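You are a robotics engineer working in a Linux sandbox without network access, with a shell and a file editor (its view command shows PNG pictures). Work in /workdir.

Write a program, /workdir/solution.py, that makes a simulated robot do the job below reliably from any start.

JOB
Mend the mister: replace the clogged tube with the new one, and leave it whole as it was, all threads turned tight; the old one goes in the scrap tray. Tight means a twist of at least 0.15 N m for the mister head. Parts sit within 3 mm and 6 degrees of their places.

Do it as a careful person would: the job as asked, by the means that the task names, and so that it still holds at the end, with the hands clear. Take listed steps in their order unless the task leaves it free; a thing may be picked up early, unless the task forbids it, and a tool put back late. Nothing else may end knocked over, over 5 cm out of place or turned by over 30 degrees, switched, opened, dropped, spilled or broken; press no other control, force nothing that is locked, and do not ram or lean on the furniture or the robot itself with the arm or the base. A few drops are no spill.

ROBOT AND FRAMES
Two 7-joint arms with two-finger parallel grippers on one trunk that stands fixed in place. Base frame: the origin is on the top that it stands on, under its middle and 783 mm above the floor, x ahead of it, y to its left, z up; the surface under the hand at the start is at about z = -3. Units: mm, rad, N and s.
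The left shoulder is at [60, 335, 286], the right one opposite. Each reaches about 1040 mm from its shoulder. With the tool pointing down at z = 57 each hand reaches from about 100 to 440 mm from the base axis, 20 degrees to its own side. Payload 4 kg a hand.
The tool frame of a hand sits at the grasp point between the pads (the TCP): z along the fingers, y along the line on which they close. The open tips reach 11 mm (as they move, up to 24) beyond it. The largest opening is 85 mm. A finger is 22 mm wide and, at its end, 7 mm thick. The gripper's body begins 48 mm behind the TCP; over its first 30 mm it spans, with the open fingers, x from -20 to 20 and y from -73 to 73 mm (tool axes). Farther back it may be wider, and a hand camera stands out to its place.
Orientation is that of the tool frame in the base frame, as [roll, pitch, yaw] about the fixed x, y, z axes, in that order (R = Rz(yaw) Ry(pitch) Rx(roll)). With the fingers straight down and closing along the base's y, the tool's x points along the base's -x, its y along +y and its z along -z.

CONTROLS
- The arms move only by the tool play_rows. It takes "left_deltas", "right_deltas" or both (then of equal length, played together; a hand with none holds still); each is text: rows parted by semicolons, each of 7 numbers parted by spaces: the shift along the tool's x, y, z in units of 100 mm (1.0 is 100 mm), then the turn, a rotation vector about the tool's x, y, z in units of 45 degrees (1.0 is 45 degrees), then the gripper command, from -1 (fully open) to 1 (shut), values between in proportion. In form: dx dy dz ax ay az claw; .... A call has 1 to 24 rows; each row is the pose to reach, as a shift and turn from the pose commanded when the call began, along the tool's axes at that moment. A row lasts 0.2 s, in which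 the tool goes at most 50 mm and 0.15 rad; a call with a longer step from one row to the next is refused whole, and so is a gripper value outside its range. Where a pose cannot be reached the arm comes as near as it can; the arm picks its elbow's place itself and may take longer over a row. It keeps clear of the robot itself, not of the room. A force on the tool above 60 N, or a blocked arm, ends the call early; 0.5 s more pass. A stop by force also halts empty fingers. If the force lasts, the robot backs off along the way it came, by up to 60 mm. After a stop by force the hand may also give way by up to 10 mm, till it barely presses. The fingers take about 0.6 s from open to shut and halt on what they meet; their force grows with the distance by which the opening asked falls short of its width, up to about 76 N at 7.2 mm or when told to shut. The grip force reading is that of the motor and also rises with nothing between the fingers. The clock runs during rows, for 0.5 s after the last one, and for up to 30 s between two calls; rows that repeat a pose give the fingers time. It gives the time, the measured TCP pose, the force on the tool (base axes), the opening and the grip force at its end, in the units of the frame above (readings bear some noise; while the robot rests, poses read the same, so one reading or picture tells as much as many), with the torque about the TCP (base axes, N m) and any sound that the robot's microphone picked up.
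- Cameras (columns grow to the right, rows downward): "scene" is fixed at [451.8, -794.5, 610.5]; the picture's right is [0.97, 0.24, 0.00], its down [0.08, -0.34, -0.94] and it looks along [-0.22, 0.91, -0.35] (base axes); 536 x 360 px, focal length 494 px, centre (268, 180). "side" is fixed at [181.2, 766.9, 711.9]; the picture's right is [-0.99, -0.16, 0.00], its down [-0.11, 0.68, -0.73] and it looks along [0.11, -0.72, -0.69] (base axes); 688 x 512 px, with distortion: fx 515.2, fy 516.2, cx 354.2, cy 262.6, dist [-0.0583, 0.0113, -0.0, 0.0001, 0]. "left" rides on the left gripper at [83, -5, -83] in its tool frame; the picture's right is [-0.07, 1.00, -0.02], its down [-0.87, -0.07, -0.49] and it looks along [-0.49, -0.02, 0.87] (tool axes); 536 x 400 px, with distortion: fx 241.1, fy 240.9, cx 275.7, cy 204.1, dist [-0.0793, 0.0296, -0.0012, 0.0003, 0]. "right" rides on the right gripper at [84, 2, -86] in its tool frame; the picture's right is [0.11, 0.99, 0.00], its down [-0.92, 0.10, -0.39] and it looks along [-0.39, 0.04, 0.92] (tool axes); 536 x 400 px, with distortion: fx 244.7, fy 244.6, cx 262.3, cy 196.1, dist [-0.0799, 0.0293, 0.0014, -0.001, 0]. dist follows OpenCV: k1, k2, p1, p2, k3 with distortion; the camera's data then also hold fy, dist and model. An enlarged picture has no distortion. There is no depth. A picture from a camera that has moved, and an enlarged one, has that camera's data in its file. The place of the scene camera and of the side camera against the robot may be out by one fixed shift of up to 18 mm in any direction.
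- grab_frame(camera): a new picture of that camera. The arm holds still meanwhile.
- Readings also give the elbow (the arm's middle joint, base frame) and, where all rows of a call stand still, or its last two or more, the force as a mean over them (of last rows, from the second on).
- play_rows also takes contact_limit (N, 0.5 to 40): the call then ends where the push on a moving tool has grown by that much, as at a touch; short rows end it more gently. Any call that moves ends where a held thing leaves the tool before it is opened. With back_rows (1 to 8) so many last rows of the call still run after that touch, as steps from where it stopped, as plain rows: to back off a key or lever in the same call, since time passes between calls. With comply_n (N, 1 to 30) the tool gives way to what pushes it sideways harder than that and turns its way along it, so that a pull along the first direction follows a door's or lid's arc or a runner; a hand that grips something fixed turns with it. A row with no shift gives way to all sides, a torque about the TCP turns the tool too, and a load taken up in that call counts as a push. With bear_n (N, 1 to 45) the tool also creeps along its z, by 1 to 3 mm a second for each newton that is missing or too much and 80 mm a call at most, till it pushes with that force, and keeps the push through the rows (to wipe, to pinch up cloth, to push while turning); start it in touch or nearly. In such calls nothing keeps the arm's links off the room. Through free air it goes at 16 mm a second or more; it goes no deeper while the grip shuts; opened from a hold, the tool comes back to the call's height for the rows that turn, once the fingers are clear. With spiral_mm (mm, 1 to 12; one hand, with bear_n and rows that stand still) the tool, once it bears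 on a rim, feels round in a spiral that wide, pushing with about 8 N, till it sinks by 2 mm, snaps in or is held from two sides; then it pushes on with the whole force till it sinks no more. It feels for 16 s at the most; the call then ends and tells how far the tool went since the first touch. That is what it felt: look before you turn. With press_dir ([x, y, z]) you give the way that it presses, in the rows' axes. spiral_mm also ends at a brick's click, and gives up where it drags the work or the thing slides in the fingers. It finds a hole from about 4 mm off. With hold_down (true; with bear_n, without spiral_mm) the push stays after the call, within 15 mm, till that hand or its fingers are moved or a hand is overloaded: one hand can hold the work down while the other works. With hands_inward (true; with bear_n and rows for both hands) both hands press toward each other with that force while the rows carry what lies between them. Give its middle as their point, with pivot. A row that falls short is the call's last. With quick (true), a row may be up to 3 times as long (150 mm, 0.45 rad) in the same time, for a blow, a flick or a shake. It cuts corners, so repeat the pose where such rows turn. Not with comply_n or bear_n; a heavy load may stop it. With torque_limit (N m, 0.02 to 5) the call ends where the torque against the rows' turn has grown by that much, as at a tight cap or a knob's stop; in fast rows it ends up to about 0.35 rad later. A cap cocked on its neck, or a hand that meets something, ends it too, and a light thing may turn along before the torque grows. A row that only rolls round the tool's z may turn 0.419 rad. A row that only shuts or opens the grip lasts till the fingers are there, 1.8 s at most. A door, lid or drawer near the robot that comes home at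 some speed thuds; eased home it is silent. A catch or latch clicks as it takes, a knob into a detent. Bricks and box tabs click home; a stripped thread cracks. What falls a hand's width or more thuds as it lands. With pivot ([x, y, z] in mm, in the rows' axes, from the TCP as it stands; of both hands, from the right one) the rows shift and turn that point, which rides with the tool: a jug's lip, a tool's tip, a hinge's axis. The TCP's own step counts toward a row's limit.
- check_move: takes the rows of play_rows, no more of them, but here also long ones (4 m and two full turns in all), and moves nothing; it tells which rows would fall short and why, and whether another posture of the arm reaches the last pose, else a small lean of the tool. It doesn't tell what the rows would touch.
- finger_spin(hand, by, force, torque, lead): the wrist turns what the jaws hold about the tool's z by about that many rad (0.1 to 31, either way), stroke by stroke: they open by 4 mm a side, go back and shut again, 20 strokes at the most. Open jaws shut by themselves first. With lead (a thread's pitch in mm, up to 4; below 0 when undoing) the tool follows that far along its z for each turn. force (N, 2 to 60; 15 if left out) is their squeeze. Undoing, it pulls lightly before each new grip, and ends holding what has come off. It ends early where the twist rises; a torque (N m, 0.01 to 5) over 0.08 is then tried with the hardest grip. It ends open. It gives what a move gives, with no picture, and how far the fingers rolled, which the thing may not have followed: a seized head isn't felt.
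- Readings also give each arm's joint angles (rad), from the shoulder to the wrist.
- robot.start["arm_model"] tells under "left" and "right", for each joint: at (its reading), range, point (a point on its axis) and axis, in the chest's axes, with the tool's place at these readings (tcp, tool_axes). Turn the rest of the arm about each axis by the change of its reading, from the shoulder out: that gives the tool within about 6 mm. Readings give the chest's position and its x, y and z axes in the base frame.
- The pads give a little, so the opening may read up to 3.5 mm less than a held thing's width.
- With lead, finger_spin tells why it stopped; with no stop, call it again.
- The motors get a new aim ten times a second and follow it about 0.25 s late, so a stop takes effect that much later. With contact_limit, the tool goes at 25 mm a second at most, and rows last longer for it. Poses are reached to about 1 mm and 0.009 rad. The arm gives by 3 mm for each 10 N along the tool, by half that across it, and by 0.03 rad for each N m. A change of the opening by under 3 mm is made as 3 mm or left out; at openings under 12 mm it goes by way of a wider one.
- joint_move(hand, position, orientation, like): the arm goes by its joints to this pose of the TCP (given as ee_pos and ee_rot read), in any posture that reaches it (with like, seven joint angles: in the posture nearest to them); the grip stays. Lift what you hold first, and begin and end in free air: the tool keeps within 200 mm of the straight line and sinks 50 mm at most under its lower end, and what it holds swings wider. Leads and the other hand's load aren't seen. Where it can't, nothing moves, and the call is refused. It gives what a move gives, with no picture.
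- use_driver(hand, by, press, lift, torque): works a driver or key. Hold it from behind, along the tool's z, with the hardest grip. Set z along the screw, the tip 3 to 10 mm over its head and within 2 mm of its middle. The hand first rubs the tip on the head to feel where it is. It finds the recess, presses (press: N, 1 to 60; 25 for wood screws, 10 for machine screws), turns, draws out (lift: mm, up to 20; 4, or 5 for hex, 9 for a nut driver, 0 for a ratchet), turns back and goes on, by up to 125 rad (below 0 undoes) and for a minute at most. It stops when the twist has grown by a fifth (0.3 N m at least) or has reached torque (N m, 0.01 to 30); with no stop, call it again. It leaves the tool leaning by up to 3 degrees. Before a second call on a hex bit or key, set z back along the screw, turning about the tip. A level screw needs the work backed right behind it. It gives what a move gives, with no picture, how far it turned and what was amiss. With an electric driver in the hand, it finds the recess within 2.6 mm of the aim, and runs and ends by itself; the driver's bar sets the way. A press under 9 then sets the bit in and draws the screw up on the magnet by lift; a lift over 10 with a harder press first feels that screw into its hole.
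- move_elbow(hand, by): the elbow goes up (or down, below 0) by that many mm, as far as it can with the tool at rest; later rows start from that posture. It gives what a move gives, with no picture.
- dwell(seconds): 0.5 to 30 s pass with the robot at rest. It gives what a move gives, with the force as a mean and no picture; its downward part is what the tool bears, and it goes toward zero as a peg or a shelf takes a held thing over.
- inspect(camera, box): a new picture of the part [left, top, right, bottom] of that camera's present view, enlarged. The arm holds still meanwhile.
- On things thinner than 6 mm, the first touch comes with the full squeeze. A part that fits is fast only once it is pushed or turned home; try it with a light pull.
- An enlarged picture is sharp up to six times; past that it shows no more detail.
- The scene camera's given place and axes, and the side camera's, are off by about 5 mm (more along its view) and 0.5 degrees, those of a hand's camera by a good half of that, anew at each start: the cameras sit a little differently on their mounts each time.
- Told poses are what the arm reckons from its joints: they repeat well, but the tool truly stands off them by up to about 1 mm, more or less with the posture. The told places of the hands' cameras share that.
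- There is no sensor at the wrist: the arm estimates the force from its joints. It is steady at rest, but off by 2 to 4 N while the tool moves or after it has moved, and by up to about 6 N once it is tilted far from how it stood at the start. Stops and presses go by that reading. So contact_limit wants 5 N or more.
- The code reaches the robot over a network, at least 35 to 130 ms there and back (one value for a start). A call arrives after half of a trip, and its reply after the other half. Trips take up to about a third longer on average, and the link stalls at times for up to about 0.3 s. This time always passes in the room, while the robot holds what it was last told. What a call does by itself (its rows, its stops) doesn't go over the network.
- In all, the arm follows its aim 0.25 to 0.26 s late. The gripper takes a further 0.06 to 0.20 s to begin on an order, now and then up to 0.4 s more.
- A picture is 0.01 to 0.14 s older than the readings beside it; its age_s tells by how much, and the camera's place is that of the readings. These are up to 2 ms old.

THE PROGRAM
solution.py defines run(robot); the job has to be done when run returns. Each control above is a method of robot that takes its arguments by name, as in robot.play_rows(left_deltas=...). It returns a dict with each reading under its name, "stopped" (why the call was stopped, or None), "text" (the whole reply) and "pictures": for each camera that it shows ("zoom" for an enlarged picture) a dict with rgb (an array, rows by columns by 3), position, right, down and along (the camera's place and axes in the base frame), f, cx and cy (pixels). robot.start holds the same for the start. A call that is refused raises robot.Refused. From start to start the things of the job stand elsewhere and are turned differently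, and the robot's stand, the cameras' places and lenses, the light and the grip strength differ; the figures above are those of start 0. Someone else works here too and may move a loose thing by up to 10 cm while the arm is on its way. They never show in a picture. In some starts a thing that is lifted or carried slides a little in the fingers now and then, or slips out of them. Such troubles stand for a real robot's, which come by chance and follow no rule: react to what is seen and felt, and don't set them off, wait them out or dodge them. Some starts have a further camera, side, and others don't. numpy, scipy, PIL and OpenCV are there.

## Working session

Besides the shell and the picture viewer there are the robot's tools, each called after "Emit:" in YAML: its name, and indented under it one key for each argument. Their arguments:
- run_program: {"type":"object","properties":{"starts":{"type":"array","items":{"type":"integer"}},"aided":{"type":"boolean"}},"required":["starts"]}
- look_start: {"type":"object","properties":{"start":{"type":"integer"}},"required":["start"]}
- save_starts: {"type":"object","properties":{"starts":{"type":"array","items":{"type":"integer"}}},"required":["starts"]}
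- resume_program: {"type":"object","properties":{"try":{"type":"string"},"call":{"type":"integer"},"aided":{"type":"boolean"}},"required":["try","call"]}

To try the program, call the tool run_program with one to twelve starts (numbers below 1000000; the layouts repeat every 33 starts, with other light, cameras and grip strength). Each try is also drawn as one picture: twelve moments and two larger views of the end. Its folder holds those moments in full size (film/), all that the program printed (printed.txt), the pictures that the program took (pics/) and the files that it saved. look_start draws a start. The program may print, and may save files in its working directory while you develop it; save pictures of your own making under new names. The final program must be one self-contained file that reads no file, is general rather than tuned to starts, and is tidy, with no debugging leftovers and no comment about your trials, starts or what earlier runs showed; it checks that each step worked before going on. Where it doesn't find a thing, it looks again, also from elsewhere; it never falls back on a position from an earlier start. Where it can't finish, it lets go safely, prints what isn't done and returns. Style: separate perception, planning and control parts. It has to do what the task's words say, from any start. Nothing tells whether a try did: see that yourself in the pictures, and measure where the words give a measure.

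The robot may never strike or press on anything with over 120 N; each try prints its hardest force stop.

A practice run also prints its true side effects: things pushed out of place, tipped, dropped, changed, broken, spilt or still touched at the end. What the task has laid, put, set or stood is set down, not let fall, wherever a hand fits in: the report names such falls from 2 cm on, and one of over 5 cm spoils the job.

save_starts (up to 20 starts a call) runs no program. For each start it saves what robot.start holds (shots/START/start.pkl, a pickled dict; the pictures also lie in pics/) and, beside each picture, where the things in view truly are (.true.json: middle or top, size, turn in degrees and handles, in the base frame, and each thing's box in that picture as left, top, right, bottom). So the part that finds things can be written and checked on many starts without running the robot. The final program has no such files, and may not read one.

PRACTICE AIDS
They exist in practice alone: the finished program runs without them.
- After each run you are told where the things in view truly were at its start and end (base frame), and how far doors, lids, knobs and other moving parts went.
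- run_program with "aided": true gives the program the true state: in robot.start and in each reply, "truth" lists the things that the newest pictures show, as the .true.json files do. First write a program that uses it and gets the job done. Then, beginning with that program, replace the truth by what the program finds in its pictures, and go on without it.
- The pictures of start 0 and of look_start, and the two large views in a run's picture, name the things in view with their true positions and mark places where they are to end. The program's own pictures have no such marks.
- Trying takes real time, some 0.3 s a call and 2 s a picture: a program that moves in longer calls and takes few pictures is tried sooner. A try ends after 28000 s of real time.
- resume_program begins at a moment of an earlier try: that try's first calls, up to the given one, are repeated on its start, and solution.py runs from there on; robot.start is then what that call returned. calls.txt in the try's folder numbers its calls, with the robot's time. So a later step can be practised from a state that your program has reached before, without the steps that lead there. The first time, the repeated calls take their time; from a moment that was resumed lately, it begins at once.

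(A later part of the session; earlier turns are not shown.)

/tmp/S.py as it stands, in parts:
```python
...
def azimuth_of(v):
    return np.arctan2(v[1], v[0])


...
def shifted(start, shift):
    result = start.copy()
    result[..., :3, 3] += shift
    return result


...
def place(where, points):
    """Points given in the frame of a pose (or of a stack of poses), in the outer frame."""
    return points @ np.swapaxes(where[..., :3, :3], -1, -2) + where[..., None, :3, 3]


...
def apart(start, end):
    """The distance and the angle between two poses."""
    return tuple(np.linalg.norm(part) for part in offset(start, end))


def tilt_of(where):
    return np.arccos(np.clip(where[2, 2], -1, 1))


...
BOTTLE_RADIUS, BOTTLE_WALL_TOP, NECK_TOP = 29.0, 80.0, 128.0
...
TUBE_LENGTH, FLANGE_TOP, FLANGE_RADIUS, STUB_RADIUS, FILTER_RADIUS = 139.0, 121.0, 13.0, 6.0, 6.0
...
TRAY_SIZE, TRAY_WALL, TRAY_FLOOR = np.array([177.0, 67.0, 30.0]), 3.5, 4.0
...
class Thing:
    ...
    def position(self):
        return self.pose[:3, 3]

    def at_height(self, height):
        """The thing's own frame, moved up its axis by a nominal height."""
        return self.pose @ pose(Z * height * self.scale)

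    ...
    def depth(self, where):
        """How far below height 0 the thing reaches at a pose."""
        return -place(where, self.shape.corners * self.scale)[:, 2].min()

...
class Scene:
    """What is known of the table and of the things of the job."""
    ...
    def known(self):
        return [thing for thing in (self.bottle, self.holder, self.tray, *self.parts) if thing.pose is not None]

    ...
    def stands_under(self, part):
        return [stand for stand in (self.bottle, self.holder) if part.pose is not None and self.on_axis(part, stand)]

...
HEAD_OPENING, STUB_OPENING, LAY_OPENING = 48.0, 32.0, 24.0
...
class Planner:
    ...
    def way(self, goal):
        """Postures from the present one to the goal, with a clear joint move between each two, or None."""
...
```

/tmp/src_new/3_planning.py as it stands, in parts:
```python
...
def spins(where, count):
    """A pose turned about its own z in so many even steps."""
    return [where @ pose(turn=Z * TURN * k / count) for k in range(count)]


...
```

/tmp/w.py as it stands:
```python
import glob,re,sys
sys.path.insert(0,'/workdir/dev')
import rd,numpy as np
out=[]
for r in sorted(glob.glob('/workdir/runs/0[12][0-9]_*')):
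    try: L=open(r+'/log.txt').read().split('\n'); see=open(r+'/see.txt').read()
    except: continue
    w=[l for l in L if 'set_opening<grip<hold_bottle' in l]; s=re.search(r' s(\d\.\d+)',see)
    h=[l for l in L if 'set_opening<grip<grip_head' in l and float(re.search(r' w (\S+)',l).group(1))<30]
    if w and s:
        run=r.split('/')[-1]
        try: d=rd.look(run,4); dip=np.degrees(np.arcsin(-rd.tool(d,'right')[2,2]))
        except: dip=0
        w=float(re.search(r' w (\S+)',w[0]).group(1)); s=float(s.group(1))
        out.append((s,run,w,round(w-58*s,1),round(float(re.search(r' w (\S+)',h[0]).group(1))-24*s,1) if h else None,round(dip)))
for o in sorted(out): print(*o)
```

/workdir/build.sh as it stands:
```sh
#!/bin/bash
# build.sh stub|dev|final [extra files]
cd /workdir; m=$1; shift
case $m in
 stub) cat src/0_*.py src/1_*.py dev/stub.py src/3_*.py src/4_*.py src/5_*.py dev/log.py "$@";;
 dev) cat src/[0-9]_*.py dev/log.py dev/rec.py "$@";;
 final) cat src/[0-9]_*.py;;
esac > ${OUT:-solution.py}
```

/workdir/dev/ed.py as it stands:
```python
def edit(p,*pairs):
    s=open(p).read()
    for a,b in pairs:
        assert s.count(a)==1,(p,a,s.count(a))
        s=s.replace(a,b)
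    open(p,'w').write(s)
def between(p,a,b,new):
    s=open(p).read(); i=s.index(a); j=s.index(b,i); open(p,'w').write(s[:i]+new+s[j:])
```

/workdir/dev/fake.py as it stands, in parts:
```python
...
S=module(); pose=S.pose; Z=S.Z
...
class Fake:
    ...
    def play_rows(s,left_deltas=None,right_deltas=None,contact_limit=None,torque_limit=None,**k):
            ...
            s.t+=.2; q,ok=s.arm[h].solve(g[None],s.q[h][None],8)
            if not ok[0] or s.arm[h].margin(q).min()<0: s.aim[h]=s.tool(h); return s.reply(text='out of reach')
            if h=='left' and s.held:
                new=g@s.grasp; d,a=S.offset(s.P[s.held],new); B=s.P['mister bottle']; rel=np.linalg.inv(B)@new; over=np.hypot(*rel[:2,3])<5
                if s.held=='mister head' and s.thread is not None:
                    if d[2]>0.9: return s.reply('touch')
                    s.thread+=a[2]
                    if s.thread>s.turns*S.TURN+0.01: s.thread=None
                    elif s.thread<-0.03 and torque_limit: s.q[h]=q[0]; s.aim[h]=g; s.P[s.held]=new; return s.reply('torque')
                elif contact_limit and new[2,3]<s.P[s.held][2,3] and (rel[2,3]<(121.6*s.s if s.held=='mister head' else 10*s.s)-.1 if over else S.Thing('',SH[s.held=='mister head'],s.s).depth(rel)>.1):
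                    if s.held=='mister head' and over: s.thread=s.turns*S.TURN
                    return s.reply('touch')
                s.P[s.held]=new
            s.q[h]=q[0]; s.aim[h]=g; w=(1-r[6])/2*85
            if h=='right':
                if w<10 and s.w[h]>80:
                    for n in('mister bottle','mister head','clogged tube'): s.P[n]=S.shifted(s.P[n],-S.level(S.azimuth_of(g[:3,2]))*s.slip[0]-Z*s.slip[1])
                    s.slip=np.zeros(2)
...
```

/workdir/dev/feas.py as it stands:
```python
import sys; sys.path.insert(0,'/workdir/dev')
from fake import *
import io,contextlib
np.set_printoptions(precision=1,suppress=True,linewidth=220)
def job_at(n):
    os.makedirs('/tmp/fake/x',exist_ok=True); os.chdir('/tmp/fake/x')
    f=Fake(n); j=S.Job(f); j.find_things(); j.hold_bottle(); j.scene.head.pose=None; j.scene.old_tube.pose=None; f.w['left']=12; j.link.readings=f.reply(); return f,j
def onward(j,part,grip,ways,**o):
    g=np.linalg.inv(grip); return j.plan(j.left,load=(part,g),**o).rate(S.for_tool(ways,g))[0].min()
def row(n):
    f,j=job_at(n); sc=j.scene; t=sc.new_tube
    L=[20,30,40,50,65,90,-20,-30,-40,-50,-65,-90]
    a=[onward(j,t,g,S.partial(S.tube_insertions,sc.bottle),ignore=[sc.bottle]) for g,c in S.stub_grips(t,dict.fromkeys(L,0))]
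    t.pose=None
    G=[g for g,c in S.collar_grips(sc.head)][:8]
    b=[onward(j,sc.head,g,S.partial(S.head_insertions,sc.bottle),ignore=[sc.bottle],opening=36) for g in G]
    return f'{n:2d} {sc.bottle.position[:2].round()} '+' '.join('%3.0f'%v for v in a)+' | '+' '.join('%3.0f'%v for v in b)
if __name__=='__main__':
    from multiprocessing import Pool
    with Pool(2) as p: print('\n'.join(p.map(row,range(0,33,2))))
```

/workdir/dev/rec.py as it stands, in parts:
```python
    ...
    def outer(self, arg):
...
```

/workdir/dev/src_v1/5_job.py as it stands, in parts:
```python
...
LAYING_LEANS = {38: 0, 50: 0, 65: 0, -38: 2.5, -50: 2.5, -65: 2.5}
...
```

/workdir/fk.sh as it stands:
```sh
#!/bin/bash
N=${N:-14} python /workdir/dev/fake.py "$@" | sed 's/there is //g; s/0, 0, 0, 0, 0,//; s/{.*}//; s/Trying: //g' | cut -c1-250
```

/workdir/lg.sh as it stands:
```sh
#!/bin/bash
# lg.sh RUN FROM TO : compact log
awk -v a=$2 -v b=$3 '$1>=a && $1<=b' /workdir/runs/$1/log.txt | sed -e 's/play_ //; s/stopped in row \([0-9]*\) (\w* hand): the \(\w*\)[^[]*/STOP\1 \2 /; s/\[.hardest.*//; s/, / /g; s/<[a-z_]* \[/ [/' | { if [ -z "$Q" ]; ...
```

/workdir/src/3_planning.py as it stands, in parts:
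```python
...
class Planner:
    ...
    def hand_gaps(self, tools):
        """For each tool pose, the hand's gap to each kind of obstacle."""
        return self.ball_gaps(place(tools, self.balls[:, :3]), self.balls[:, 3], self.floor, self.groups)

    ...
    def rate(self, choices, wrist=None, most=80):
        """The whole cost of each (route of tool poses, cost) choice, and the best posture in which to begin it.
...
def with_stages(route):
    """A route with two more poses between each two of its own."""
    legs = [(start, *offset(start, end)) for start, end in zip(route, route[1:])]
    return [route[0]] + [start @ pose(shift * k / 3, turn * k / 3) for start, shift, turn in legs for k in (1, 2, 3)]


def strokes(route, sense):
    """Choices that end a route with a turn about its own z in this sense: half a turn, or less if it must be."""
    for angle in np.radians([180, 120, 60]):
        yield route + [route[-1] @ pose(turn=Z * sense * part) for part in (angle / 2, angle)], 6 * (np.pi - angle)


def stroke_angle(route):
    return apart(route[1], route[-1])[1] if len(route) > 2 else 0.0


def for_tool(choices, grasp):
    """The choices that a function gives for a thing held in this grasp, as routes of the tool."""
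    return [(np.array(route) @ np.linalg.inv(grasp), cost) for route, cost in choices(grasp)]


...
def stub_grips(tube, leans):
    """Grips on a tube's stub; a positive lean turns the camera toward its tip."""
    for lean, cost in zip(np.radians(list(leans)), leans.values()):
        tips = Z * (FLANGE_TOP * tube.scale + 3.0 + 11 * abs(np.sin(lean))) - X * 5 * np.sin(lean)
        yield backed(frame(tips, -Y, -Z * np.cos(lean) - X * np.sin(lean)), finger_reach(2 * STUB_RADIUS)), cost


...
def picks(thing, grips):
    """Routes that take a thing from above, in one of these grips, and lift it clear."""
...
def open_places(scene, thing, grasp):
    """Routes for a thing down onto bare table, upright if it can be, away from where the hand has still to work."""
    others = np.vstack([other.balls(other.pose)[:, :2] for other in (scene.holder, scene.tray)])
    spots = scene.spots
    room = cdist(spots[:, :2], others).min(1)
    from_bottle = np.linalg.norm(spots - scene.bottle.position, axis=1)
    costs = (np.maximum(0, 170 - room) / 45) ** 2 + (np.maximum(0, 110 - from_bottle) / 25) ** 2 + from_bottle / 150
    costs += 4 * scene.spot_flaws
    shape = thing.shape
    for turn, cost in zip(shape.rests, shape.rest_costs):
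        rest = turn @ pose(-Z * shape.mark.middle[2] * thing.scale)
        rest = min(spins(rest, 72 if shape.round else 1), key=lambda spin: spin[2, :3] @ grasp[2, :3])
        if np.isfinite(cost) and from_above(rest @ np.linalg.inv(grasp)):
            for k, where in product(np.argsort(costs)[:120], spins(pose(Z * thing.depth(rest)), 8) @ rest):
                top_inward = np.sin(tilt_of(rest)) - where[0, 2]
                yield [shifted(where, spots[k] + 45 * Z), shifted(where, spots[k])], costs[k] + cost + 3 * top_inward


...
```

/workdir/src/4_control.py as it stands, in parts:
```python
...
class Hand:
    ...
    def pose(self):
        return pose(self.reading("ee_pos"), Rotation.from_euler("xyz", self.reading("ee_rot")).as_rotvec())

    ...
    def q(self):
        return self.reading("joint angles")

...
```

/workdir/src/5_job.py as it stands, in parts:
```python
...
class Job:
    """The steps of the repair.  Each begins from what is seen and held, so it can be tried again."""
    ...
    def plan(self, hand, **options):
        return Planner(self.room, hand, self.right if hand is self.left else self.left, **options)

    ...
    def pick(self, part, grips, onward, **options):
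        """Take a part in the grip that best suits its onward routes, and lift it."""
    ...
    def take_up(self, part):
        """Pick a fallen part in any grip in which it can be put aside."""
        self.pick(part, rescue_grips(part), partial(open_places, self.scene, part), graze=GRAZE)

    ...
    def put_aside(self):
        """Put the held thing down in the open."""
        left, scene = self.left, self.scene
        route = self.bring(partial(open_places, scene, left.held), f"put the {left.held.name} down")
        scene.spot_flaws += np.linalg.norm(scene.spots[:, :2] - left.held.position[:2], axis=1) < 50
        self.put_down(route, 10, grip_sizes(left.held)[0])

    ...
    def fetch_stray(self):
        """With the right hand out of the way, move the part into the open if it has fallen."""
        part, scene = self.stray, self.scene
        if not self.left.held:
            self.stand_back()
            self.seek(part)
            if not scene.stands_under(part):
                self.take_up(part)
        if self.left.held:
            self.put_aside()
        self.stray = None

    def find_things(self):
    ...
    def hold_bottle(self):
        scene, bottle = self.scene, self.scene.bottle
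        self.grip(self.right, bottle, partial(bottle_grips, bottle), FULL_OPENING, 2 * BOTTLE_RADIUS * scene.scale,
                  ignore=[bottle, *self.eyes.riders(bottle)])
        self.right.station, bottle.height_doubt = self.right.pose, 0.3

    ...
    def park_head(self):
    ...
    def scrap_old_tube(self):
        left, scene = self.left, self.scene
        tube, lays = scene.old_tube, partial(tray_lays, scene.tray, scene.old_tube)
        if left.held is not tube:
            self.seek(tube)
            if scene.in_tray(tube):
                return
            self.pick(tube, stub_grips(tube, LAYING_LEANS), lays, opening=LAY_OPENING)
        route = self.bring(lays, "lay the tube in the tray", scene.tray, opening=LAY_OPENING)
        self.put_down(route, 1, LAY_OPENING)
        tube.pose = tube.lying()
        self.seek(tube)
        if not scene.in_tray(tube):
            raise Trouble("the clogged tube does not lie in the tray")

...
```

```bash
cd /workdir; cat > dev/whylay.py <<'EOF'
import sys; sys.path.insert(0,'/workdir/dev')
from feas import *
from functools import partial
K=['floor','rightC','leftC','far','other','mast']
for n,m in eval(sys.argv[1]):
    f=Fake(n,m); j=S.Job(f); os.chdir('/tmp'); sc=j.scene
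    j.find_things(); j.hold_bottle(); j.park_head()
    print(n,m,{k:v.round().tolist() for k,v in f.xy.items()}, 'head',sc.head.position.round(), 'leftC',j.room.left_corner,'tray yaw',np.degrees(S.azimuth_of(sc.tray.pose[:3,0])).round())
    part=sc.old_tube; lays=partial(S.tray_lays,sc.tray,part)
    P=j.plan(j.left,opening=32,ignore=[part,sc.bottle])
    for (g,c),lean in zip(S.stub_grips(part,S.LAYING_LEANS),S.LAYING_LEANS):
        ch=list(S.picks(part,[(g,c)]))
        if not ch: continue
        grasp=np.linalg.inv(g); Q=j.plan(j.left,load=(part,grasp),opening=24); L=S.for_tool(lays,grasp)
        names=K+[t.name[-6:] for t in sc.known() if t is not part]
        R=np.array([S.with_stages(r) for r,_ in L]); G=Q.hand_gaps(R.reshape(-1,4,4)).reshape(len(R),-1,len(names)).min(1)
        out=[]; h=len(L)//2
        for half in (slice(0,h),slice(h,None)):
            k=G[half].min(1).argmax(); out.append('%s %.0f/%.1f'%(names[G[half][k].argmin()],G[half][k].min(),Q.rate(L[half])[0].min()))
        print('  ',lean,'pick %.1f'%P.rate(ch)[0].min(),'lay',*out)
EOF
python dev/whylay.py "[(18,'v1'),(18,'v3'),(18,None)]"; grep -c . /tmp/fake/18_v1/log.txt
```

```text
18 v1 {'b': [286.0, 215.0], 'h': [330.0, 314.0], 't': [250.0, 383.0]} head [370. 396.  -7.] leftC [170.  511.5] tray yaw -82.0
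   38 pick 0.5 lay bottle -2/inf leftC -49/inf
   50 pick 0.7 lay p tray 11/inf leftC -29/inf
   65 pick inf lay p tray 11/inf leftC -1/inf
   -38 pick 3.2 lay bottle -16/inf leftC -68/inf
   -50 pick 3.6 lay bottle -4/inf leftC -54/inf
   -65 pick inf lay p tray 11/inf leftC -39/inf
18 v3 {'b': [297.0, 214.0], 'h': [329.0, 322.0], 't': [254.0, 376.0]} head [370. 380.  -8.] leftC [170.  504.5] tray yaw -79.0
   38 pick 0.7 lay bottle -7/inf leftC -46/inf
   50 pick 0.9 lay p tray 11/inf leftC -27/inf
   65 pick inf lay p tray 10/inf leftC 2/inf
   -38 pick 3.1 lay bottle -20/inf leftC -62/inf
   -50 pick 3.5 lay bottle -10/inf leftC -48/inf
   -65 pick inf lay p tray 11/inf leftC -34/inf
18 None {'b': [290.0, 220.0], 'h': [330.0, 321.0], 't': [247.0, 376.0]} head [370. 235.  -7.] leftC [170.  495.6] tray yaw -81.0
   38 pick 0.6 lay bottle 3/19.0 leftC -50/inf
   50 pick 1.3 lay p tray 10/17.2 leftC -34/inf
   65 pick inf lay p tray 10/inf leftC -5/inf
   -38 pick 3.5 lay bottle -7/inf leftC -64/inf
   -50 pick 4.5 lay other 4/inf leftC -50/inf
   -65 pick inf lay p tray 10/inf leftC -35/inf
159
```

```bash
cd /workdir; sed 's/j.park_head()/j.park_head(); j.stand_back()/' dev/whylay.py > /tmp/w.py; python /tmp/w.py "[(18,'v1'),(18,'v3'),(18,None)]"; for r in 3006 3007 3008 3009 3010 3012; do W=140 ./lg.sh 024_start$r 1 300 | grep -E "feel<pick<(scrap|fit).* 40|feel<fit" | cut -d' ' -f4-14 | tr '\n' '|'; echo; done
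```

```text
18 v1 {'b': [286.0, 215.0], 'h': [330.0, 314.0], 't': [250.0, 383.0]} head [370. 396.  -7.] leftC [170.  511.5] tray yaw -82.0
   38 pick 0.5 lay bottle -2/inf leftC -49/inf
   50 pick 0.6 lay p tray 11/inf leftC -29/inf
   65 pick 0.9 lay p tray 11/inf leftC -1/inf
   -38 pick 3.2 lay bottle -13/inf leftC -68/inf
   -50 pick 3.6 lay bottle -4/inf leftC -54/inf
   -65 pick 3.9 lay p tray 11/inf leftC -39/inf
18 v3 {'b': [297.0, 214.0], 'h': [329.0, 322.0], 't': [254.0, 376.0]} head [370. 380.  -8.] leftC [170.  504.5] tray yaw -79.0
   38 pick 0.5 lay bottle -7/inf leftC -46/inf
   50 pick 0.6 lay p tray 11/inf leftC -27/inf
   65 pick 0.9 lay p tray 10/inf leftC 2/inf
   -38 pick 3.2 lay bottle -16/inf leftC -62/inf
   -50 pick 3.6 lay bottle -10/inf leftC -48/inf
   -65 pick 3.9 lay p tray 11/inf leftC -34/inf
18 None {'b': [290.0, 220.0], 'h': [330.0, 321.0], 't': [247.0, 376.0]} head [370. 235.  -7.] leftC [170.  495.6] tray yaw -81.0
   38 pick 0.4 lay bottle 3/17.8 leftC -50/inf
   50 pick 0.9 lay p tray 10/17.6 leftC -34/inf
   65 pick 0.9 lay p tray 10/inf leftC -5/inf
   -38 pick 3.2 lay bottle -4/inf leftC -64/inf
   -50 pick 3.8 lay bottle 5/inf leftC -50/inf
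   -65 pick 4.0 lay p tray 10/inf leftC -35/inf
feel<pick<scrap_old_tube [8 40.0] L [348.2 202.3 166.5] F [-0.8 2.4 -0.3]|feel<pick<fit_new_tube [9 40.0] L [287.0 315.3 163.2] F [-0.1 1.2 0.3]|feel<fit_new_tube<attempt [8 40.0] L [346.2 191.2 151.0] F [-2.4 2.8 21.9]|
feel<pick<scrap_old_tube [8 40.0] L [284.3 350.4 170.9] F [-3.1 0.1 -1.7]|feel<pick<fit_new_tube [8 40.0] L [336.8 530.2 169.3] F [-1.9 -0.3 -0.8]|feel<fit_new_tube<attempt [9 40.0] L [283.6 336.9 157.1] F [-6.3 -0.3 25.2]|
feel<pick<scrap_old_tube [8 40.0] L [245.6 230.6 160.5] F [0.7 3.3 -0.1]|feel<pick<fit_new_tube [9 40.0] L [238.7 482.7 158.1] F [0.9 2.5 1.4]|feel<fit_new_tube<attempt [9 40.0] L [240.6 221.1 145.8] F [-2.3 2.1 30.2]|
feel<pick<scrap_old_tube [9 40.0] L [262.3 360.7 185.2] F [0.9 1.0 -0.6]|feel<pick<fit_new_tube [9 40.0] L [247.1 538.3 181.4] F [0.8 0.3 -1.7]|feel<fit_new_tube<attempt [8 40.0] L [264.8 350.3 169.0] F [-1.4 -1.6 22.9]|
feel<pick<scrap_old_tube [8 40.0] L [285.8 85.2 180.9] F [1.0 -2.3 -0.1]|feel<pick<fit_new_tube [8 40.0] L [351.6 188.1 176.3] F [-0.2 -0.5 -0.7]|feel<fit_new_tube<attempt [8 40.0] L [275.3 77.0 164.0] F [-3.7 5.0 21.4]|
feel<pick<scrap_old_tube [8 40.0] L [332.7 158.9 163.9] F [1.0 0.5 -2.9]|feel<pick<fit_new_tube [8 40.0] L [339.8 265.3 159.0] F [1.9 0.6 0.0]|feel<fit_new_tube<attempt [7 40.0] L [328.3 148.9 146.4] F [0.3 1.7 16.8]|
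```

```bash
cd /workdir; python - <<'EOF'
import sys; sys.path.insert(0,'dev')
from ed import *
edit('src/5_job.py',
 ("""            self.pick(tube, stub_grips(tube, LAYING_LEANS), lays, opening=LAY_OPENING)
""","""            try:
                self.pick(tube, stub_grips(tube, LAYING_LEANS), lays, opening=LAY_OPENING)
            except OutOfReach:
                if scene.stands_under(tube):  # it can go by way of the table, where more grips are open
                    self.take_up(tube)
                raise
"""),
 ('"""Pick a fallen part in any grip in which it can be put aside."""','"""Pick a part in any grip in which it can be put aside."""'),
 ('''"""With the right hand out of the way, move the part into the open if it has fallen."""''','''"""Put the part down in the open.  If it has fallen, fetch it with the right hand out of the way."""'''),
)
EOF
ALL=1 ./fk.sh "[(18,'v1'),(18,'v2'),(18,'v3'),(4,2)]" "[None]"; grep -B3 -A1 "out of reach" /tmp/fake/30_v1/log.txt /tmp/fake/10_v2/log.txt /tmp/fake/32_v3/log.txt -h | cut -c1-190
```

```text
4 runs 4 with trouble 0 failed
18 v1 ok t=524 cpu=34 swings=32 leans=[ 0, 38, 50, 90, 0, 0, 0, 0, 0, 0, 0] drop=18 s=1.08 no room to grip the clogged tube.
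18 v2 ok t=407 cpu=17 swings=19 leans=[ 38, 50, 0, 0, 0, 0, 0, 0] drop=24 s=1.08 no room to grip the clogged tube.
18 v3 ok t=651 cpu=26 swings=25 leans=[ 38, 115, 0, 0, 0, 0, 0, 0, 0, 0, 0, 0, 0, 0, 0, 0, 0] drop=33 s=1.07 no room to grip the clogged tube. the mister head came tight before it was home.
4 2 ok t=415 cpu=19 swings=19 leans=[ 50, 65, 20, 0, 0, 0, 0, 0] drop=32  no room to grip the clogged tube.
t [407.  469.5 612.9 651. ]; cpu [17.  22.5 31.6 34. ]; swings [19.  22.  29.9 32. ]; drop [18.  28.  32.7 33. ]; 
36 t 55.7 play_ set_opening<grip<grip_head<unscrew_head [3] L [291.6, 131.1, 155.5] F 0 Mz 0 0 w 22.1 q [1.0, 0.2, 0.3, 2.2, -0.1, 0.7, -0.0]  ['']
37 t 59.9 play_ roll<unscrew_head<park_head<attempt [18, 1.5] L [291.6, 131.1, 156.9] F 0 Mz 0 0 w 22.1 q [1.5, 0.3, 1.0, 2.2, -0.4, 0.8, -2.8]  ['']
38 t 61.1 play_ set_opening<release<let_go<grip_head [3] L [291.6, 131.1, 156.9] F 0 Mz 0 0 w 48.0 q [1.5, 0.3, 1.0, 2.2, -0.4, 0.8, -2.8]  ['']
39 t 62.3 play_ move<let_go<grip_head<unscrew_head [3] L [291.6, 131.1, 200.2] F 0 Mz 0 0 w 48.0 q [1.6, 0.2, 1.1, 2.1, -0.2, 0.9, -3.0]  ['out of reach']
42 t 72.0 joint move_joints<swing<travel<go [] L [292.0, 131.6, 222.7] F 0 Mz 0 0 w 48.0 q [1.0, 0.1, 0.3, 2.1, -0.0, 1.0, -0.1]  ['']
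--
24 t 40.6 play_ set_opening<grip<grip_head<unscrew_head [3] L [256.5, 157.3, 187.7] F 0 Mz 0.0 -0.0 w 26.0 q [1.4, 0.1, 0.7, 2.3, -0.1, 0.8, 0.1]  ['']
25 t 44.8 play_ roll<unscrew_head<park_head<attempt [18, 1.5] L [256.5, 157.3, 189.3] F 0 Mz 0 0 w 26.0 q [1.6, 0.1, 1.0, 2.3, -0.1, 0.9, -3.0]  ['']
26 t 46.0 play_ set_opening<release<let_go<grip_head [3] L [256.5, 157.3, 189.3] F 0 Mz 0 0 w 48.0 q [1.6, 0.1, 1.0, 2.3, -0.1, 0.9, -3.0]  ['']
27 t 46.8 play_ move<let_go<grip_head<unscrew_head [3] L [256.5, 157.3, 189.3] F 0 Mz 0 0 w 48.0 q [1.6, 0.1, 1.0, 2.3, -0.1, 0.9, -3.0]  ['out of reach']
30 t 51.3 joint move_joints<swing<travel<go [] L [302.7, 78.6, 333.5] F 0 Mz 0 0 w 48.0 q [1.6, -0.2, 0.7, 2.0, 0.1, 1.0, -1.7]  ['']
--
35 t 58.3 play_ move<settle<reach<grip [1] L [254.1, 156.0, 253.8] F 0 Mz 0 0 w 48.0 q [1.5, -0.1, 0.7, 2.1, 0.1, 1.1, -0.1]  ['']
36 t 61.7 play_ feel<grip<grip_head<unscrew_head [14, 8.0] L [254.1, 156.0, 188.8] F 0 Mz 0 0 w 48.0 q [1.4, 0.1, 0.7, 2.3, -0.0, 0.9, 0.1]  ['']
37 t 62.9 play_ set_opening<grip<grip_head<unscrew_head [3] L [254.1, 156.0, 188.8] F 0 Mz 0 0 w 26.0 q [1.4, 0.1, 0.7, 2.3, -0.0, 0.9, 0.1]  ['']
38 t 67.1 play_ roll<unscrew_head<park_head<attempt [18, 1.5] L [254.1, 156.0, 190.4] F 0 Mz 0 0 w 26.0 q [1.6, 0.1, 0.9, 2.3, -0.1, 0.9, -2.9]  ['out of reach']
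39 t 67.9 play_ feel<lift_head_off<unscrew_head<park_head [7, 6] L [254.1, 156.0, 190.4] F 0 Mz 0 0 w 26.0 q [1.6, 0.1, 0.9, 2.3, -0.1, 0.9, -2.9] touch ['']
40 t 68.7 play_ feel<lift_head_off<unscrew_head<park_head [1, 8.0] L [254.1, 156.0, 190.4] F 0 Mz 0 0 w 26.0 q [1.6, 0.1, 0.9, 2.3, -0.1, 0.9, -2.9]  ['']
41 t 69.9 play_ set_opening<release<let_go<grip_head [3] L [254.1, 156.0, 190.4] F 0 Mz 0 0 w 48.0 q [1.6, 0.1, 0.9, 2.3, -0.1, 0.9, -2.9]  ['']
42 t 71.1 play_ move<let_go<grip_head<unscrew_head [3] L [254.1, 156.0, 233.7] F 0 Mz 0 0 w 48.0 q [1.7, -0.1, 0.9, 2.2, 0.1, 1.0, -3.0]  ['out of reach']
45 t 81.7 joint move_joints<swing<travel<go [] L [252.3, 155.3, 255.3] F 0 Mz 0 0 w 48.0 q [1.0, -0.1, 0.3, 2.1, 0.0, 1.1, 0.1]  ['']
--
24 t 38.6 play_ set_opening<grip<grip_head<unscrew_head [3] L [239.5, 121.6, 158.2] F 0 Mz 0.0 -0.0 w 22.1 q [1.1, 0.2, 0.3, 2.3, -0.1, 0.7, 0.1]  ['']
25 t 42.8 play_ roll<unscrew_head<park_head<attempt [18, 1.5] L [239.5, 121.6, 159.6] F 0 Mz 0 0 w 22.1 q [1.6, 0.2, 0.8, 2.3, -0.2, 0.8, -2.8]  ['']
26 t 44.0 play_ set_opening<release<let_go<grip_head [3] L [239.5, 121.6, 159.6] F 0 Mz 0 0 w 48.0 q [1.6, 0.2, 0.8, 2.3, -0.2, 0.8, -2.8]  ['']
27 t 45.2 play_ move<let_go<grip_head<unscrew_head [3] L [239.5, 121.6, 202.9] F 0 Mz 0 0 w 48.0 q [1.6, 0.1, 0.8, 2.2, -0.1, 0.9, -3.0]  ['out of reach']
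30 t 55.5 joint move_joints<swing<travel<go [] L [239.7, 124.9, 225.3] F 0 Mz 0 0 w 48.0 q [1.1, 0.0, 0.3, 2.1, -0.0, 1.0, 0.1]  ['']
--
36 t 61.7 play_ set_opening<grip<grip_head<unscrew_head [3] L [239.7, 121.8, 159.8] F 0 Mz 0 0 w 22.1 q [1.1, 0.1, 0.3, 2.3, -0.1, 0.7, 0.1]  ['']
37 t 65.9 play_ roll<unscrew_head<park_head<attempt [18, 1.5] L [239.7, 121.8, 161.2] F 0 Mz 0 0 w 22.1 q [1.5, 0.2, 0.8, 2.3, -0.2, 0.8, -2.9]  ['']
38 t 67.1 play_ set_opening<release<let_go<grip_head [3] L [239.7, 121.8, 161.2] F 0 Mz 0 0 w 48.0 q [1.5, 0.2, 0.8, 2.3, -0.2, 0.8, -2.9]  ['']
39 t 68.3 play_ move<let_go<grip_head<unscrew_head [3] L [239.7, 121.8, 204.5] F 0 Mz 0 0 w 48.0 q [1.6, 0.1, 0.8, 2.2, -0.1, 0.9, -3.0]  ['out of reach']
42 t 78.5 joint move_joints<swing<travel<go [] L [239.6, 120.7, 226.5] F 0 Mz 0 0 w 48.0 q [1.1, 0.0, 0.3, 2.1, -0.0, 1.0, 0.1]  ['']
--
50 t 89.7 play_ feel<lift_head_off<unscrew_head<park_head [7, 6] L [239.4, 121.1, 163.3] F 0 Mz 0 0 w 22.1 q [1.5, 0.2, 0.8, 2.3, -0.2, 0.8, -2.9] touch ['']
51 t 90.5 play_ feel<lift_head_off<unscrew_head<park_head [1, 8.0] L [239.4, 121.1, 163.3] F 0 Mz 0 0 w 22.1 q [1.5, 0.2, 0.8, 2.3, -0.2, 0.8, -2.9]  ['']
52 t 91.7 play_ set_opening<release<let_go<grip_head [3] L [239.4, 121.1, 163.3] F 0 Mz 0 0 w 48.0 q [1.5, 0.2, 0.8, 2.3, -0.2, 0.8, -2.9]  ['']
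53 t 92.9 play_ move<let_go<grip_head<unscrew_head [3] L [239.4, 121.1, 206.7] F 0 Mz 0 0 w 48.0 q [1.6, 0.1, 0.8, 2.2, -0.0, 0.9, -3.0]  ['out of reach']
56 t 103.1 joint move_joints<swing<travel<go [] L [239.0, 120.5, 226.8] F 0 Mz 0 0 w 48.0 q [1.2, 0.0, 0.3, 2.1, -0.0, 1.0, 0.1]  ['']
--
64 t 114.1 play_ feel<lift_head_off<unscrew_head<park_head [7, 6] L [238.9, 121.5, 164.0] F 0 Mz 0 0 w 22.1 q [1.5, 0.2, 0.8, 2.3, -0.2, 0.8, -2.9] touch ['']
65 t 114.9 play_ feel<lift_head_off<unscrew_head<park_head [1, 8.0] L [239.0, 121.5, 164.0] F 0 Mz 0 0 w 22.1 q [1.5, 0.2, 0.8, 2.3, -0.2, 0.8, -2.9]  ['']
66 t 116.1 play_ set_opening<release<let_go<grip_head [3] L [239.0, 121.5, 164.0] F 0 Mz 0 0 w 48.0 q [1.5, 0.2, 0.8, 2.3, -0.2, 0.8, -2.9]  ['']
67 t 117.3 play_ move<let_go<grip_head<unscrew_head [3] L [239.0, 121.5, 207.3] F 0 Mz 0 0 w 48.0 q [1.6, 0.1, 0.8, 2.2, -0.0, 0.9, -3.0]  ['out of reach']
70 t 127.6 joint move_joints<swing<travel<go [] L [239.0, 122.6, 229.2] F 0 Mz 0 0 w 48.0 q [1.1, 0.0, 0.3, 2.1, -0.0, 1.0, 0.1]  ['']
```

```bash
cd /workdir; python - <<'EOF'
import sys; sys.path.insert(0,'dev')
from ed import *
between('src/3_planning.py','def strokes(route, sense):','def stroke_angle','''def strokes(route, sense):
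    """Choices that go on from a route with a turn about its own z, by half a turn or less if it must be, and draw back."""
    hover, seat = route
    for angle in np.radians([180, 120, 60]):
        half = pose(turn=Z * sense * angle / 2)
        yield [hover, seat, seat @ half, seat @ half @ half, hover @ half @ half], 6 * (np.pi - angle)


''')
edit('dev/fake.py',("                s.P[s.held]=new\n            s.q[h]=q[0]","                if s.held=='mister head' and s.thread is not None: new[:2,3]=B[:2,3]\n                s.P[s.held]=new\n            s.q[h]=q[0]"))
EOF
(ALL=1 ./fk.sh "range(33)" "['v3','v4','v5']" > /tmp/fk_v.txt 2>&1 &); for i in $(seq 57); do sleep 10; pgrep -f dev/fake.py >/dev/null || break; done; cat /tmp/fk_v.txt
```

```text
(no output)
```

```bash
cd /workdir; cat >> dev/rec.py <<'EOF'
def _m(*a): print(*a, file=open('margins.txt', 'a'))
_seated, _lower, _in_tray, _grip = Scene.seated, Job.lower, Scene.in_tray, Job.grip
def _seated2(self, thing, seat):
    r = np.linalg.inv(self.bottle.at_height(NECK_TOP)) @ thing.at_height(NECK_TOP - seat)
    if np.hypot(*r[:2, 3]) < 30:
        for k, v in (('xy', np.hypot(*r[:2, 3])), ('z', r[2, 3]), ('tilt', np.degrees(tilt_of(r)))): _m('seated%d_%s' % (seat, k), round(v, 1))
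    return _seated(self, thing, seat)
def _lower2(self, goal, beyond):
    r = _lower(self, goal, beyond); _m('lower%d_%s' % (beyond, self.left.held.name[:3]), round(r, 1)); return r
def _in_tray2(self, tube):
    ends = place(np.linalg.inv(self.tray.pose) @ tube.pose, np.outer([0, TUBE_LENGTH * tube.scale], Z))
    m = (TRAY_SIZE * self.tray.scale * (0.5, 0.5, 1.2) - np.abs(ends)).min()
    if m > -20: _m('tray', round(m, 1))
    return _in_tray(self, tube)
def _grip2(self, hand, thing, choices, opening, width, **o):
    route = _grip(self, hand, thing, choices, opening, width, **o)
    _m('gripoff_' + thing.name[:3], round(apart(hand.pose, route[1])[0], 1)); _m('width_' + thing.name[:3], round(hand.width - width, 1)); return route
Scene.seated, Job.lower, Scene.in_tray, Job.grip = _seated2, _lower2, _in_tray2, _grip2
EOF
cat > dev/margins.py <<'EOF'
import sys,glob,collections,re,numpy as np
G=collections.defaultdict(list)
for r in sorted(glob.glob('/workdir/runs/'+sys.argv[1]+'*')):
    n=r.split('start')[-1]
    for l in open(r+'/margins.txt'): k,v=l.split(); G[k].append((float(v),n))
    for l in open(r+'/see.txt'):
        m=re.findall(r'(\w+)\*\d+ (\d\.\d\d)/\d+ (?:d|new)',l)
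        if m: G['ev_'+l.split()[2]+'_'+m[-1][0]].append((float(m[-1][1]),n))
    L=open(r+'/log.txt').read().split('\n'); mz=lambda l:[float(v) for v in re.search(r'Mz (\S+) (\S+)',l).groups()]
    k=[i for i,l in enumerate(L) if 'roll<tighten' in l]
    if k: G['twist'].append((round(mz(L[k[-1]])[0]-mz(L[k[-1]+1])[0],2),n))
    G['spirals'].append((sum('feel_round' in l for l in L),n))
for k,v in sorted(G.items()): print(k.ljust(20),len(v),'min',*min(v),'med',round(np.median([a for a,_ in v]),2),'max',*max(v))
EOF
for i in $(seq 50); do pgrep -f dev/fake.py >/dev/null || break; sleep 10; done; cat /tmp/fk_v.txt
```

```text
99 runs 2 with trouble 1 failed
18 v3 ok t=418 cpu=15 swings=19 leans=[ 38, 115, 0, 0, 0, 0, 0, 0] drop=33 s=1.07 no room to grip the clogged tube.
18 v5 FAIL  t=363 cpu=74 swings=23 leans=[ 0, 38, 50, 50, 38, 38] drop=-4 s=1.08 no room to grip the clogged tube.
t [345.  374.  417.3 433. ]; cpu [ 8. 11. 13. 18.]; swings [11. 19. 23. 28.]; drop [ 9. 18. 23. 33.]; 
```

```bash
cd /workdir; cat > /tmp/w.py <<'EOF'
import sys; sys.path.insert(0,'/workdir/dev')
from feas import *
from functools import partial
K=['floor','rightC','leftC','far','other','mast']
for n,m in eval(sys.argv[1]):
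    f=Fake(n,m); j=S.Job(f); os.chdir('/tmp'); sc=j.scene
    j.find_things(); j.hold_bottle(); j.park_head(); j.take_up(sc.old_tube); j.put_aside()
    print(n,m,{k:v.round().tolist() for k,v in f.xy.items()}, 'head',sc.head.position.round(), 'tube',sc.old_tube.position.round(),sc.old_tube.pose[:3,2])
    part=sc.old_tube; lays=partial(S.tray_lays,sc.tray,part)
    P=j.plan(j.left,opening=32,ignore=[part])
    LL={k:0 for k in (38,50,65,78,90,102,115,130,-50,-65,-78,-90,-102,-115,-130)}
    for (g,c),lean in zip(S.stub_grips(part,LL),LL):
        ch=list(S.picks(part,[(g,c)]))
        if not ch: continue
        grasp=np.linalg.inv(g); Q=j.plan(j.left,load=(part,grasp),opening=24); L=S.for_tool(lays,grasp)
        names=K+[t.name[-6:] for t in sc.known() if t is not part]
        R=np.array([S.with_stages(r) for r,_ in L]); G=Q.hand_gaps(R.reshape(-1,4,4)).reshape(len(R),-1,len(names)).min(1)
        out=[]; h=len(L)//2
        for half in (slice(0,h),slice(h,None)):
            k=G[half].min(1).argmax(); out.append('%s %.0f/%.1f'%(names[G[half][k].argmin()],G[half][k].min(),Q.rate(L[half])[0].min()))
        c,q=Q.rate(L)
        print('  ',lean,'pick %.1f'%P.rate(ch)[0].min(),'lay',*out,q[c.argmin()])
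EOF
python /tmp/w.py "[(18,'v5')]"
```

```text
18 v5 {'b': [289.0, 224.0], 'h': [327.0, 317.0], 't': [253.0, 376.0]} head [370. 391.  -7.] tube [130. 341.  -1.] [-0.  -1.   0.1]
   38 pick 2.6 lay bottle -20/inf leftC -41/inf [0. 0. 0. 0. 0. 0. 0.]
   50 pick 1.5 lay bottle -1/inf leftC -22/inf [0. 0. 0. 0. 0. 0. 0.]
   65 pick 3.2 lay p tray 10/inf leftC 5/inf [0. 0. 0. 0. 0. 0. 0.]
   78 pick inf lay holder 10/inf p tray 11/10.0 [-0.1  0.3  0.3  2.3  0.1  0.8  1.6]
   90 pick inf lay p tray 11/inf p tray 11/7.5 [-0.3  0.3  0.   2.3  0.2  0.8  1.4]
   102 pick inf lay p tray 11/inf p tray 11/inf [0. 0. 0. 0. 0. 0. 0.]
   115 pick inf lay p tray 11/inf p tray 11/16.3 [0.5 0.5 0.  2.4 0.7 0.9 0.2]
   130 pick inf lay p tray -7/inf p tray -4/inf [0. 0. 0. 0. 0. 0. 0.]
   -50 pick inf lay bottle -11/inf leftC -38/inf [0. 0. 0. 0. 0. 0. 0.]
   -65 pick 3.3 lay bottle 5/inf leftC -25/inf [0. 0. 0. 0. 0. 0. 0.]
   -78 pick inf lay holder 10/inf leftC -14/inf [0. 0. 0. 0. 0. 0. 0.]
   -90 pick inf lay p tray 11/inf p tray 11/15.3 [ 0.1  0.3  0.3  2.3  0.3  0.9 -1.9]
   -102 pick inf lay p tray 11/inf p tray 11/7.2 [ 0.3  0.4  0.3  2.3  0.4  0.8 -2.1]
   -115 pick inf lay mast 6/inf p tray 11/9.3 [ 0.3  0.5  0.3  2.4  0.4  0.8 -2.2]
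   -130 pick inf lay leftC 4/inf p tray 11/11.9 [ 1.   0.7  0.7  2.5  0.4  0.6 -2.5]
```

```bash
cd /workdir; for r in runs/01[678]_* runs/024_*; do grep -m1 -E "set_opening<release<let_go<(put_down|park_head)" $r/log.txt | sed 's/.* L \[\([0-9]*\)\.[0-9], \([0-9]*\).*/\1,\2/' ; done | sort -n | tr '\n' ' '
```

```text
161,41 175,65 175,69 190,80 220,10 264,488 280,429 294,457 295,441 310,219 324,230 325,129 339,138 340,199 340,83 354,241 354,309 355,32 369,111 369,384 370,144 370,370 384,174 384,281 385,174 385,201 385,307 399,236 399,78 400,150 400,293 414,150 414,253 
```

```bash
cd /workdir; python - <<'EOF'
import sys; sys.path.insert(0,'dev')
from ed import *
edit('src/3_planning.py',
("""            for k, where in product(np.argsort(costs)[:120], spins(pose(Z * thing.depth(rest)), 8) @ rest):
                top_inward = np.sin(tilt_of(rest)) - where[0, 2]
                yield [shifted(where, spots[k] + 45 * Z), shifted(where, spots[k])], costs[k] + cost + 3 * top_inward
""","""            lying = np.sin(tilt_of(rest))
            totals = costs + cost + lying * np.maximum(0, 250 - spots[:, 0]) / 10
            for k, where in product(np.argsort(totals)[:120], spins(pose(Z * thing.depth(rest)), 8) @ rest):
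                yield [shifted(where, spots[k] + 45 * Z), shifted(where, spots[k])], totals[k] + 3 * (lying - where[0, 2])
"""),
('''    """Routes for a thing down onto bare table, upright if it can be, away from where the hand has still to work."""
''','''    """Routes for a thing down onto bare table, away from where the hand has still to work.

    It stands upright if it can; else it lies well out from the robot, with its top toward it.
    """
'''))
EOF
(ALL=1 ./fk.sh "[18]" "['v%d'%k for k in range(1,13)]" > /tmp/fk_v.txt 2>&1 ; ./fk.sh "range(33)" "[1,2]" >> /tmp/fk_v.txt 2>&1 ) & sleep 575; cat /tmp/fk_v.txt
```

```text
12 runs 7 with trouble 0 failed
18 v1 ok t=521 cpu=37 swings=34 leans=[ 0, 50, 50, 90, 0, 0, 0, 0, 0, 0, 0] drop=19 s=1.08 no room to grip the clogged tube.
18 v2 ok t=413 cpu=22 swings=21 leans=[ 50, 50, 0, 0, 0, 0, 0, 0] drop=24 s=1.08 no room to grip the clogged tube.
18 v3 ok t=416 cpu=25 swings=16 leans=[ 50, 115, 0, 0, 0, 0, 0, 0] drop=33 s=1.07 no room to grip the clogged tube.
18 v5 ok t=526 cpu=36 swings=33 leans=[ 0, 50, 65, 90, 0, 0, 0, 0, 0, 0, 0] drop=12 s=1.08 no room to grip the clogged tube.
18 v9 ok t=421 cpu=18 swings=24 leans=[ 50, 90, 0, 0, 0, 0, 0, 0] drop=4 s=0.96 no room to grip the clogged tube.
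18 v11 ok t=408 cpu=19 swings=21 leans=[ 50, 90, 0, 0, 0, 0, 0, 0] drop=4 s=0.98 no room to grip the clogged tube.
18 v12 ok t=390 cpu=13 swings=18 leans=[ 50, 90, 0, 0, 0, 0, 0, 0] drop=4 s=0.91 no room to lay the tube in the tray.
t [374.  414.5 512.7 526. ]; cpu [10.  15.5 34.9 37. ]; swings [16.  21.  32.1 34. ]; drop [ 4.  22.5 32.9 34. ]; 
66 runs 2 with trouble 1 failed
4 1 FAIL  t=152 cpu=3 swings=14 leans=0 drop=-1  no room to grip the mister head.
t [343.  369.  387.6 415. ]; cpu [ 9. 11. 13. 18.]; swings [13. 19. 22. 27.]; drop [10.  18.  24.6 32. ]; 
```

```bash
cd /workdir; grep FAIL /tmp/fake/all.txt | cut -c1-140; ./build.sh dev; python -m pyflakes solution.py 2>&1 | head -5
```

```text
4 1 FAIL {'b': [198.0, 358.0], 'h': [334.0, 535.0], 't': [239.0, 546.0]} t=152 cpu=3 swings=14 leans=0 drop=-1  Trying: there is no room to 
python3.13: No module named pyflakes
```

```bash
cd /workdir; ./build.sh dev; grep -c "keep_station" solution.py; grep -c margins.txt solution.py
```

```text
3
1
```

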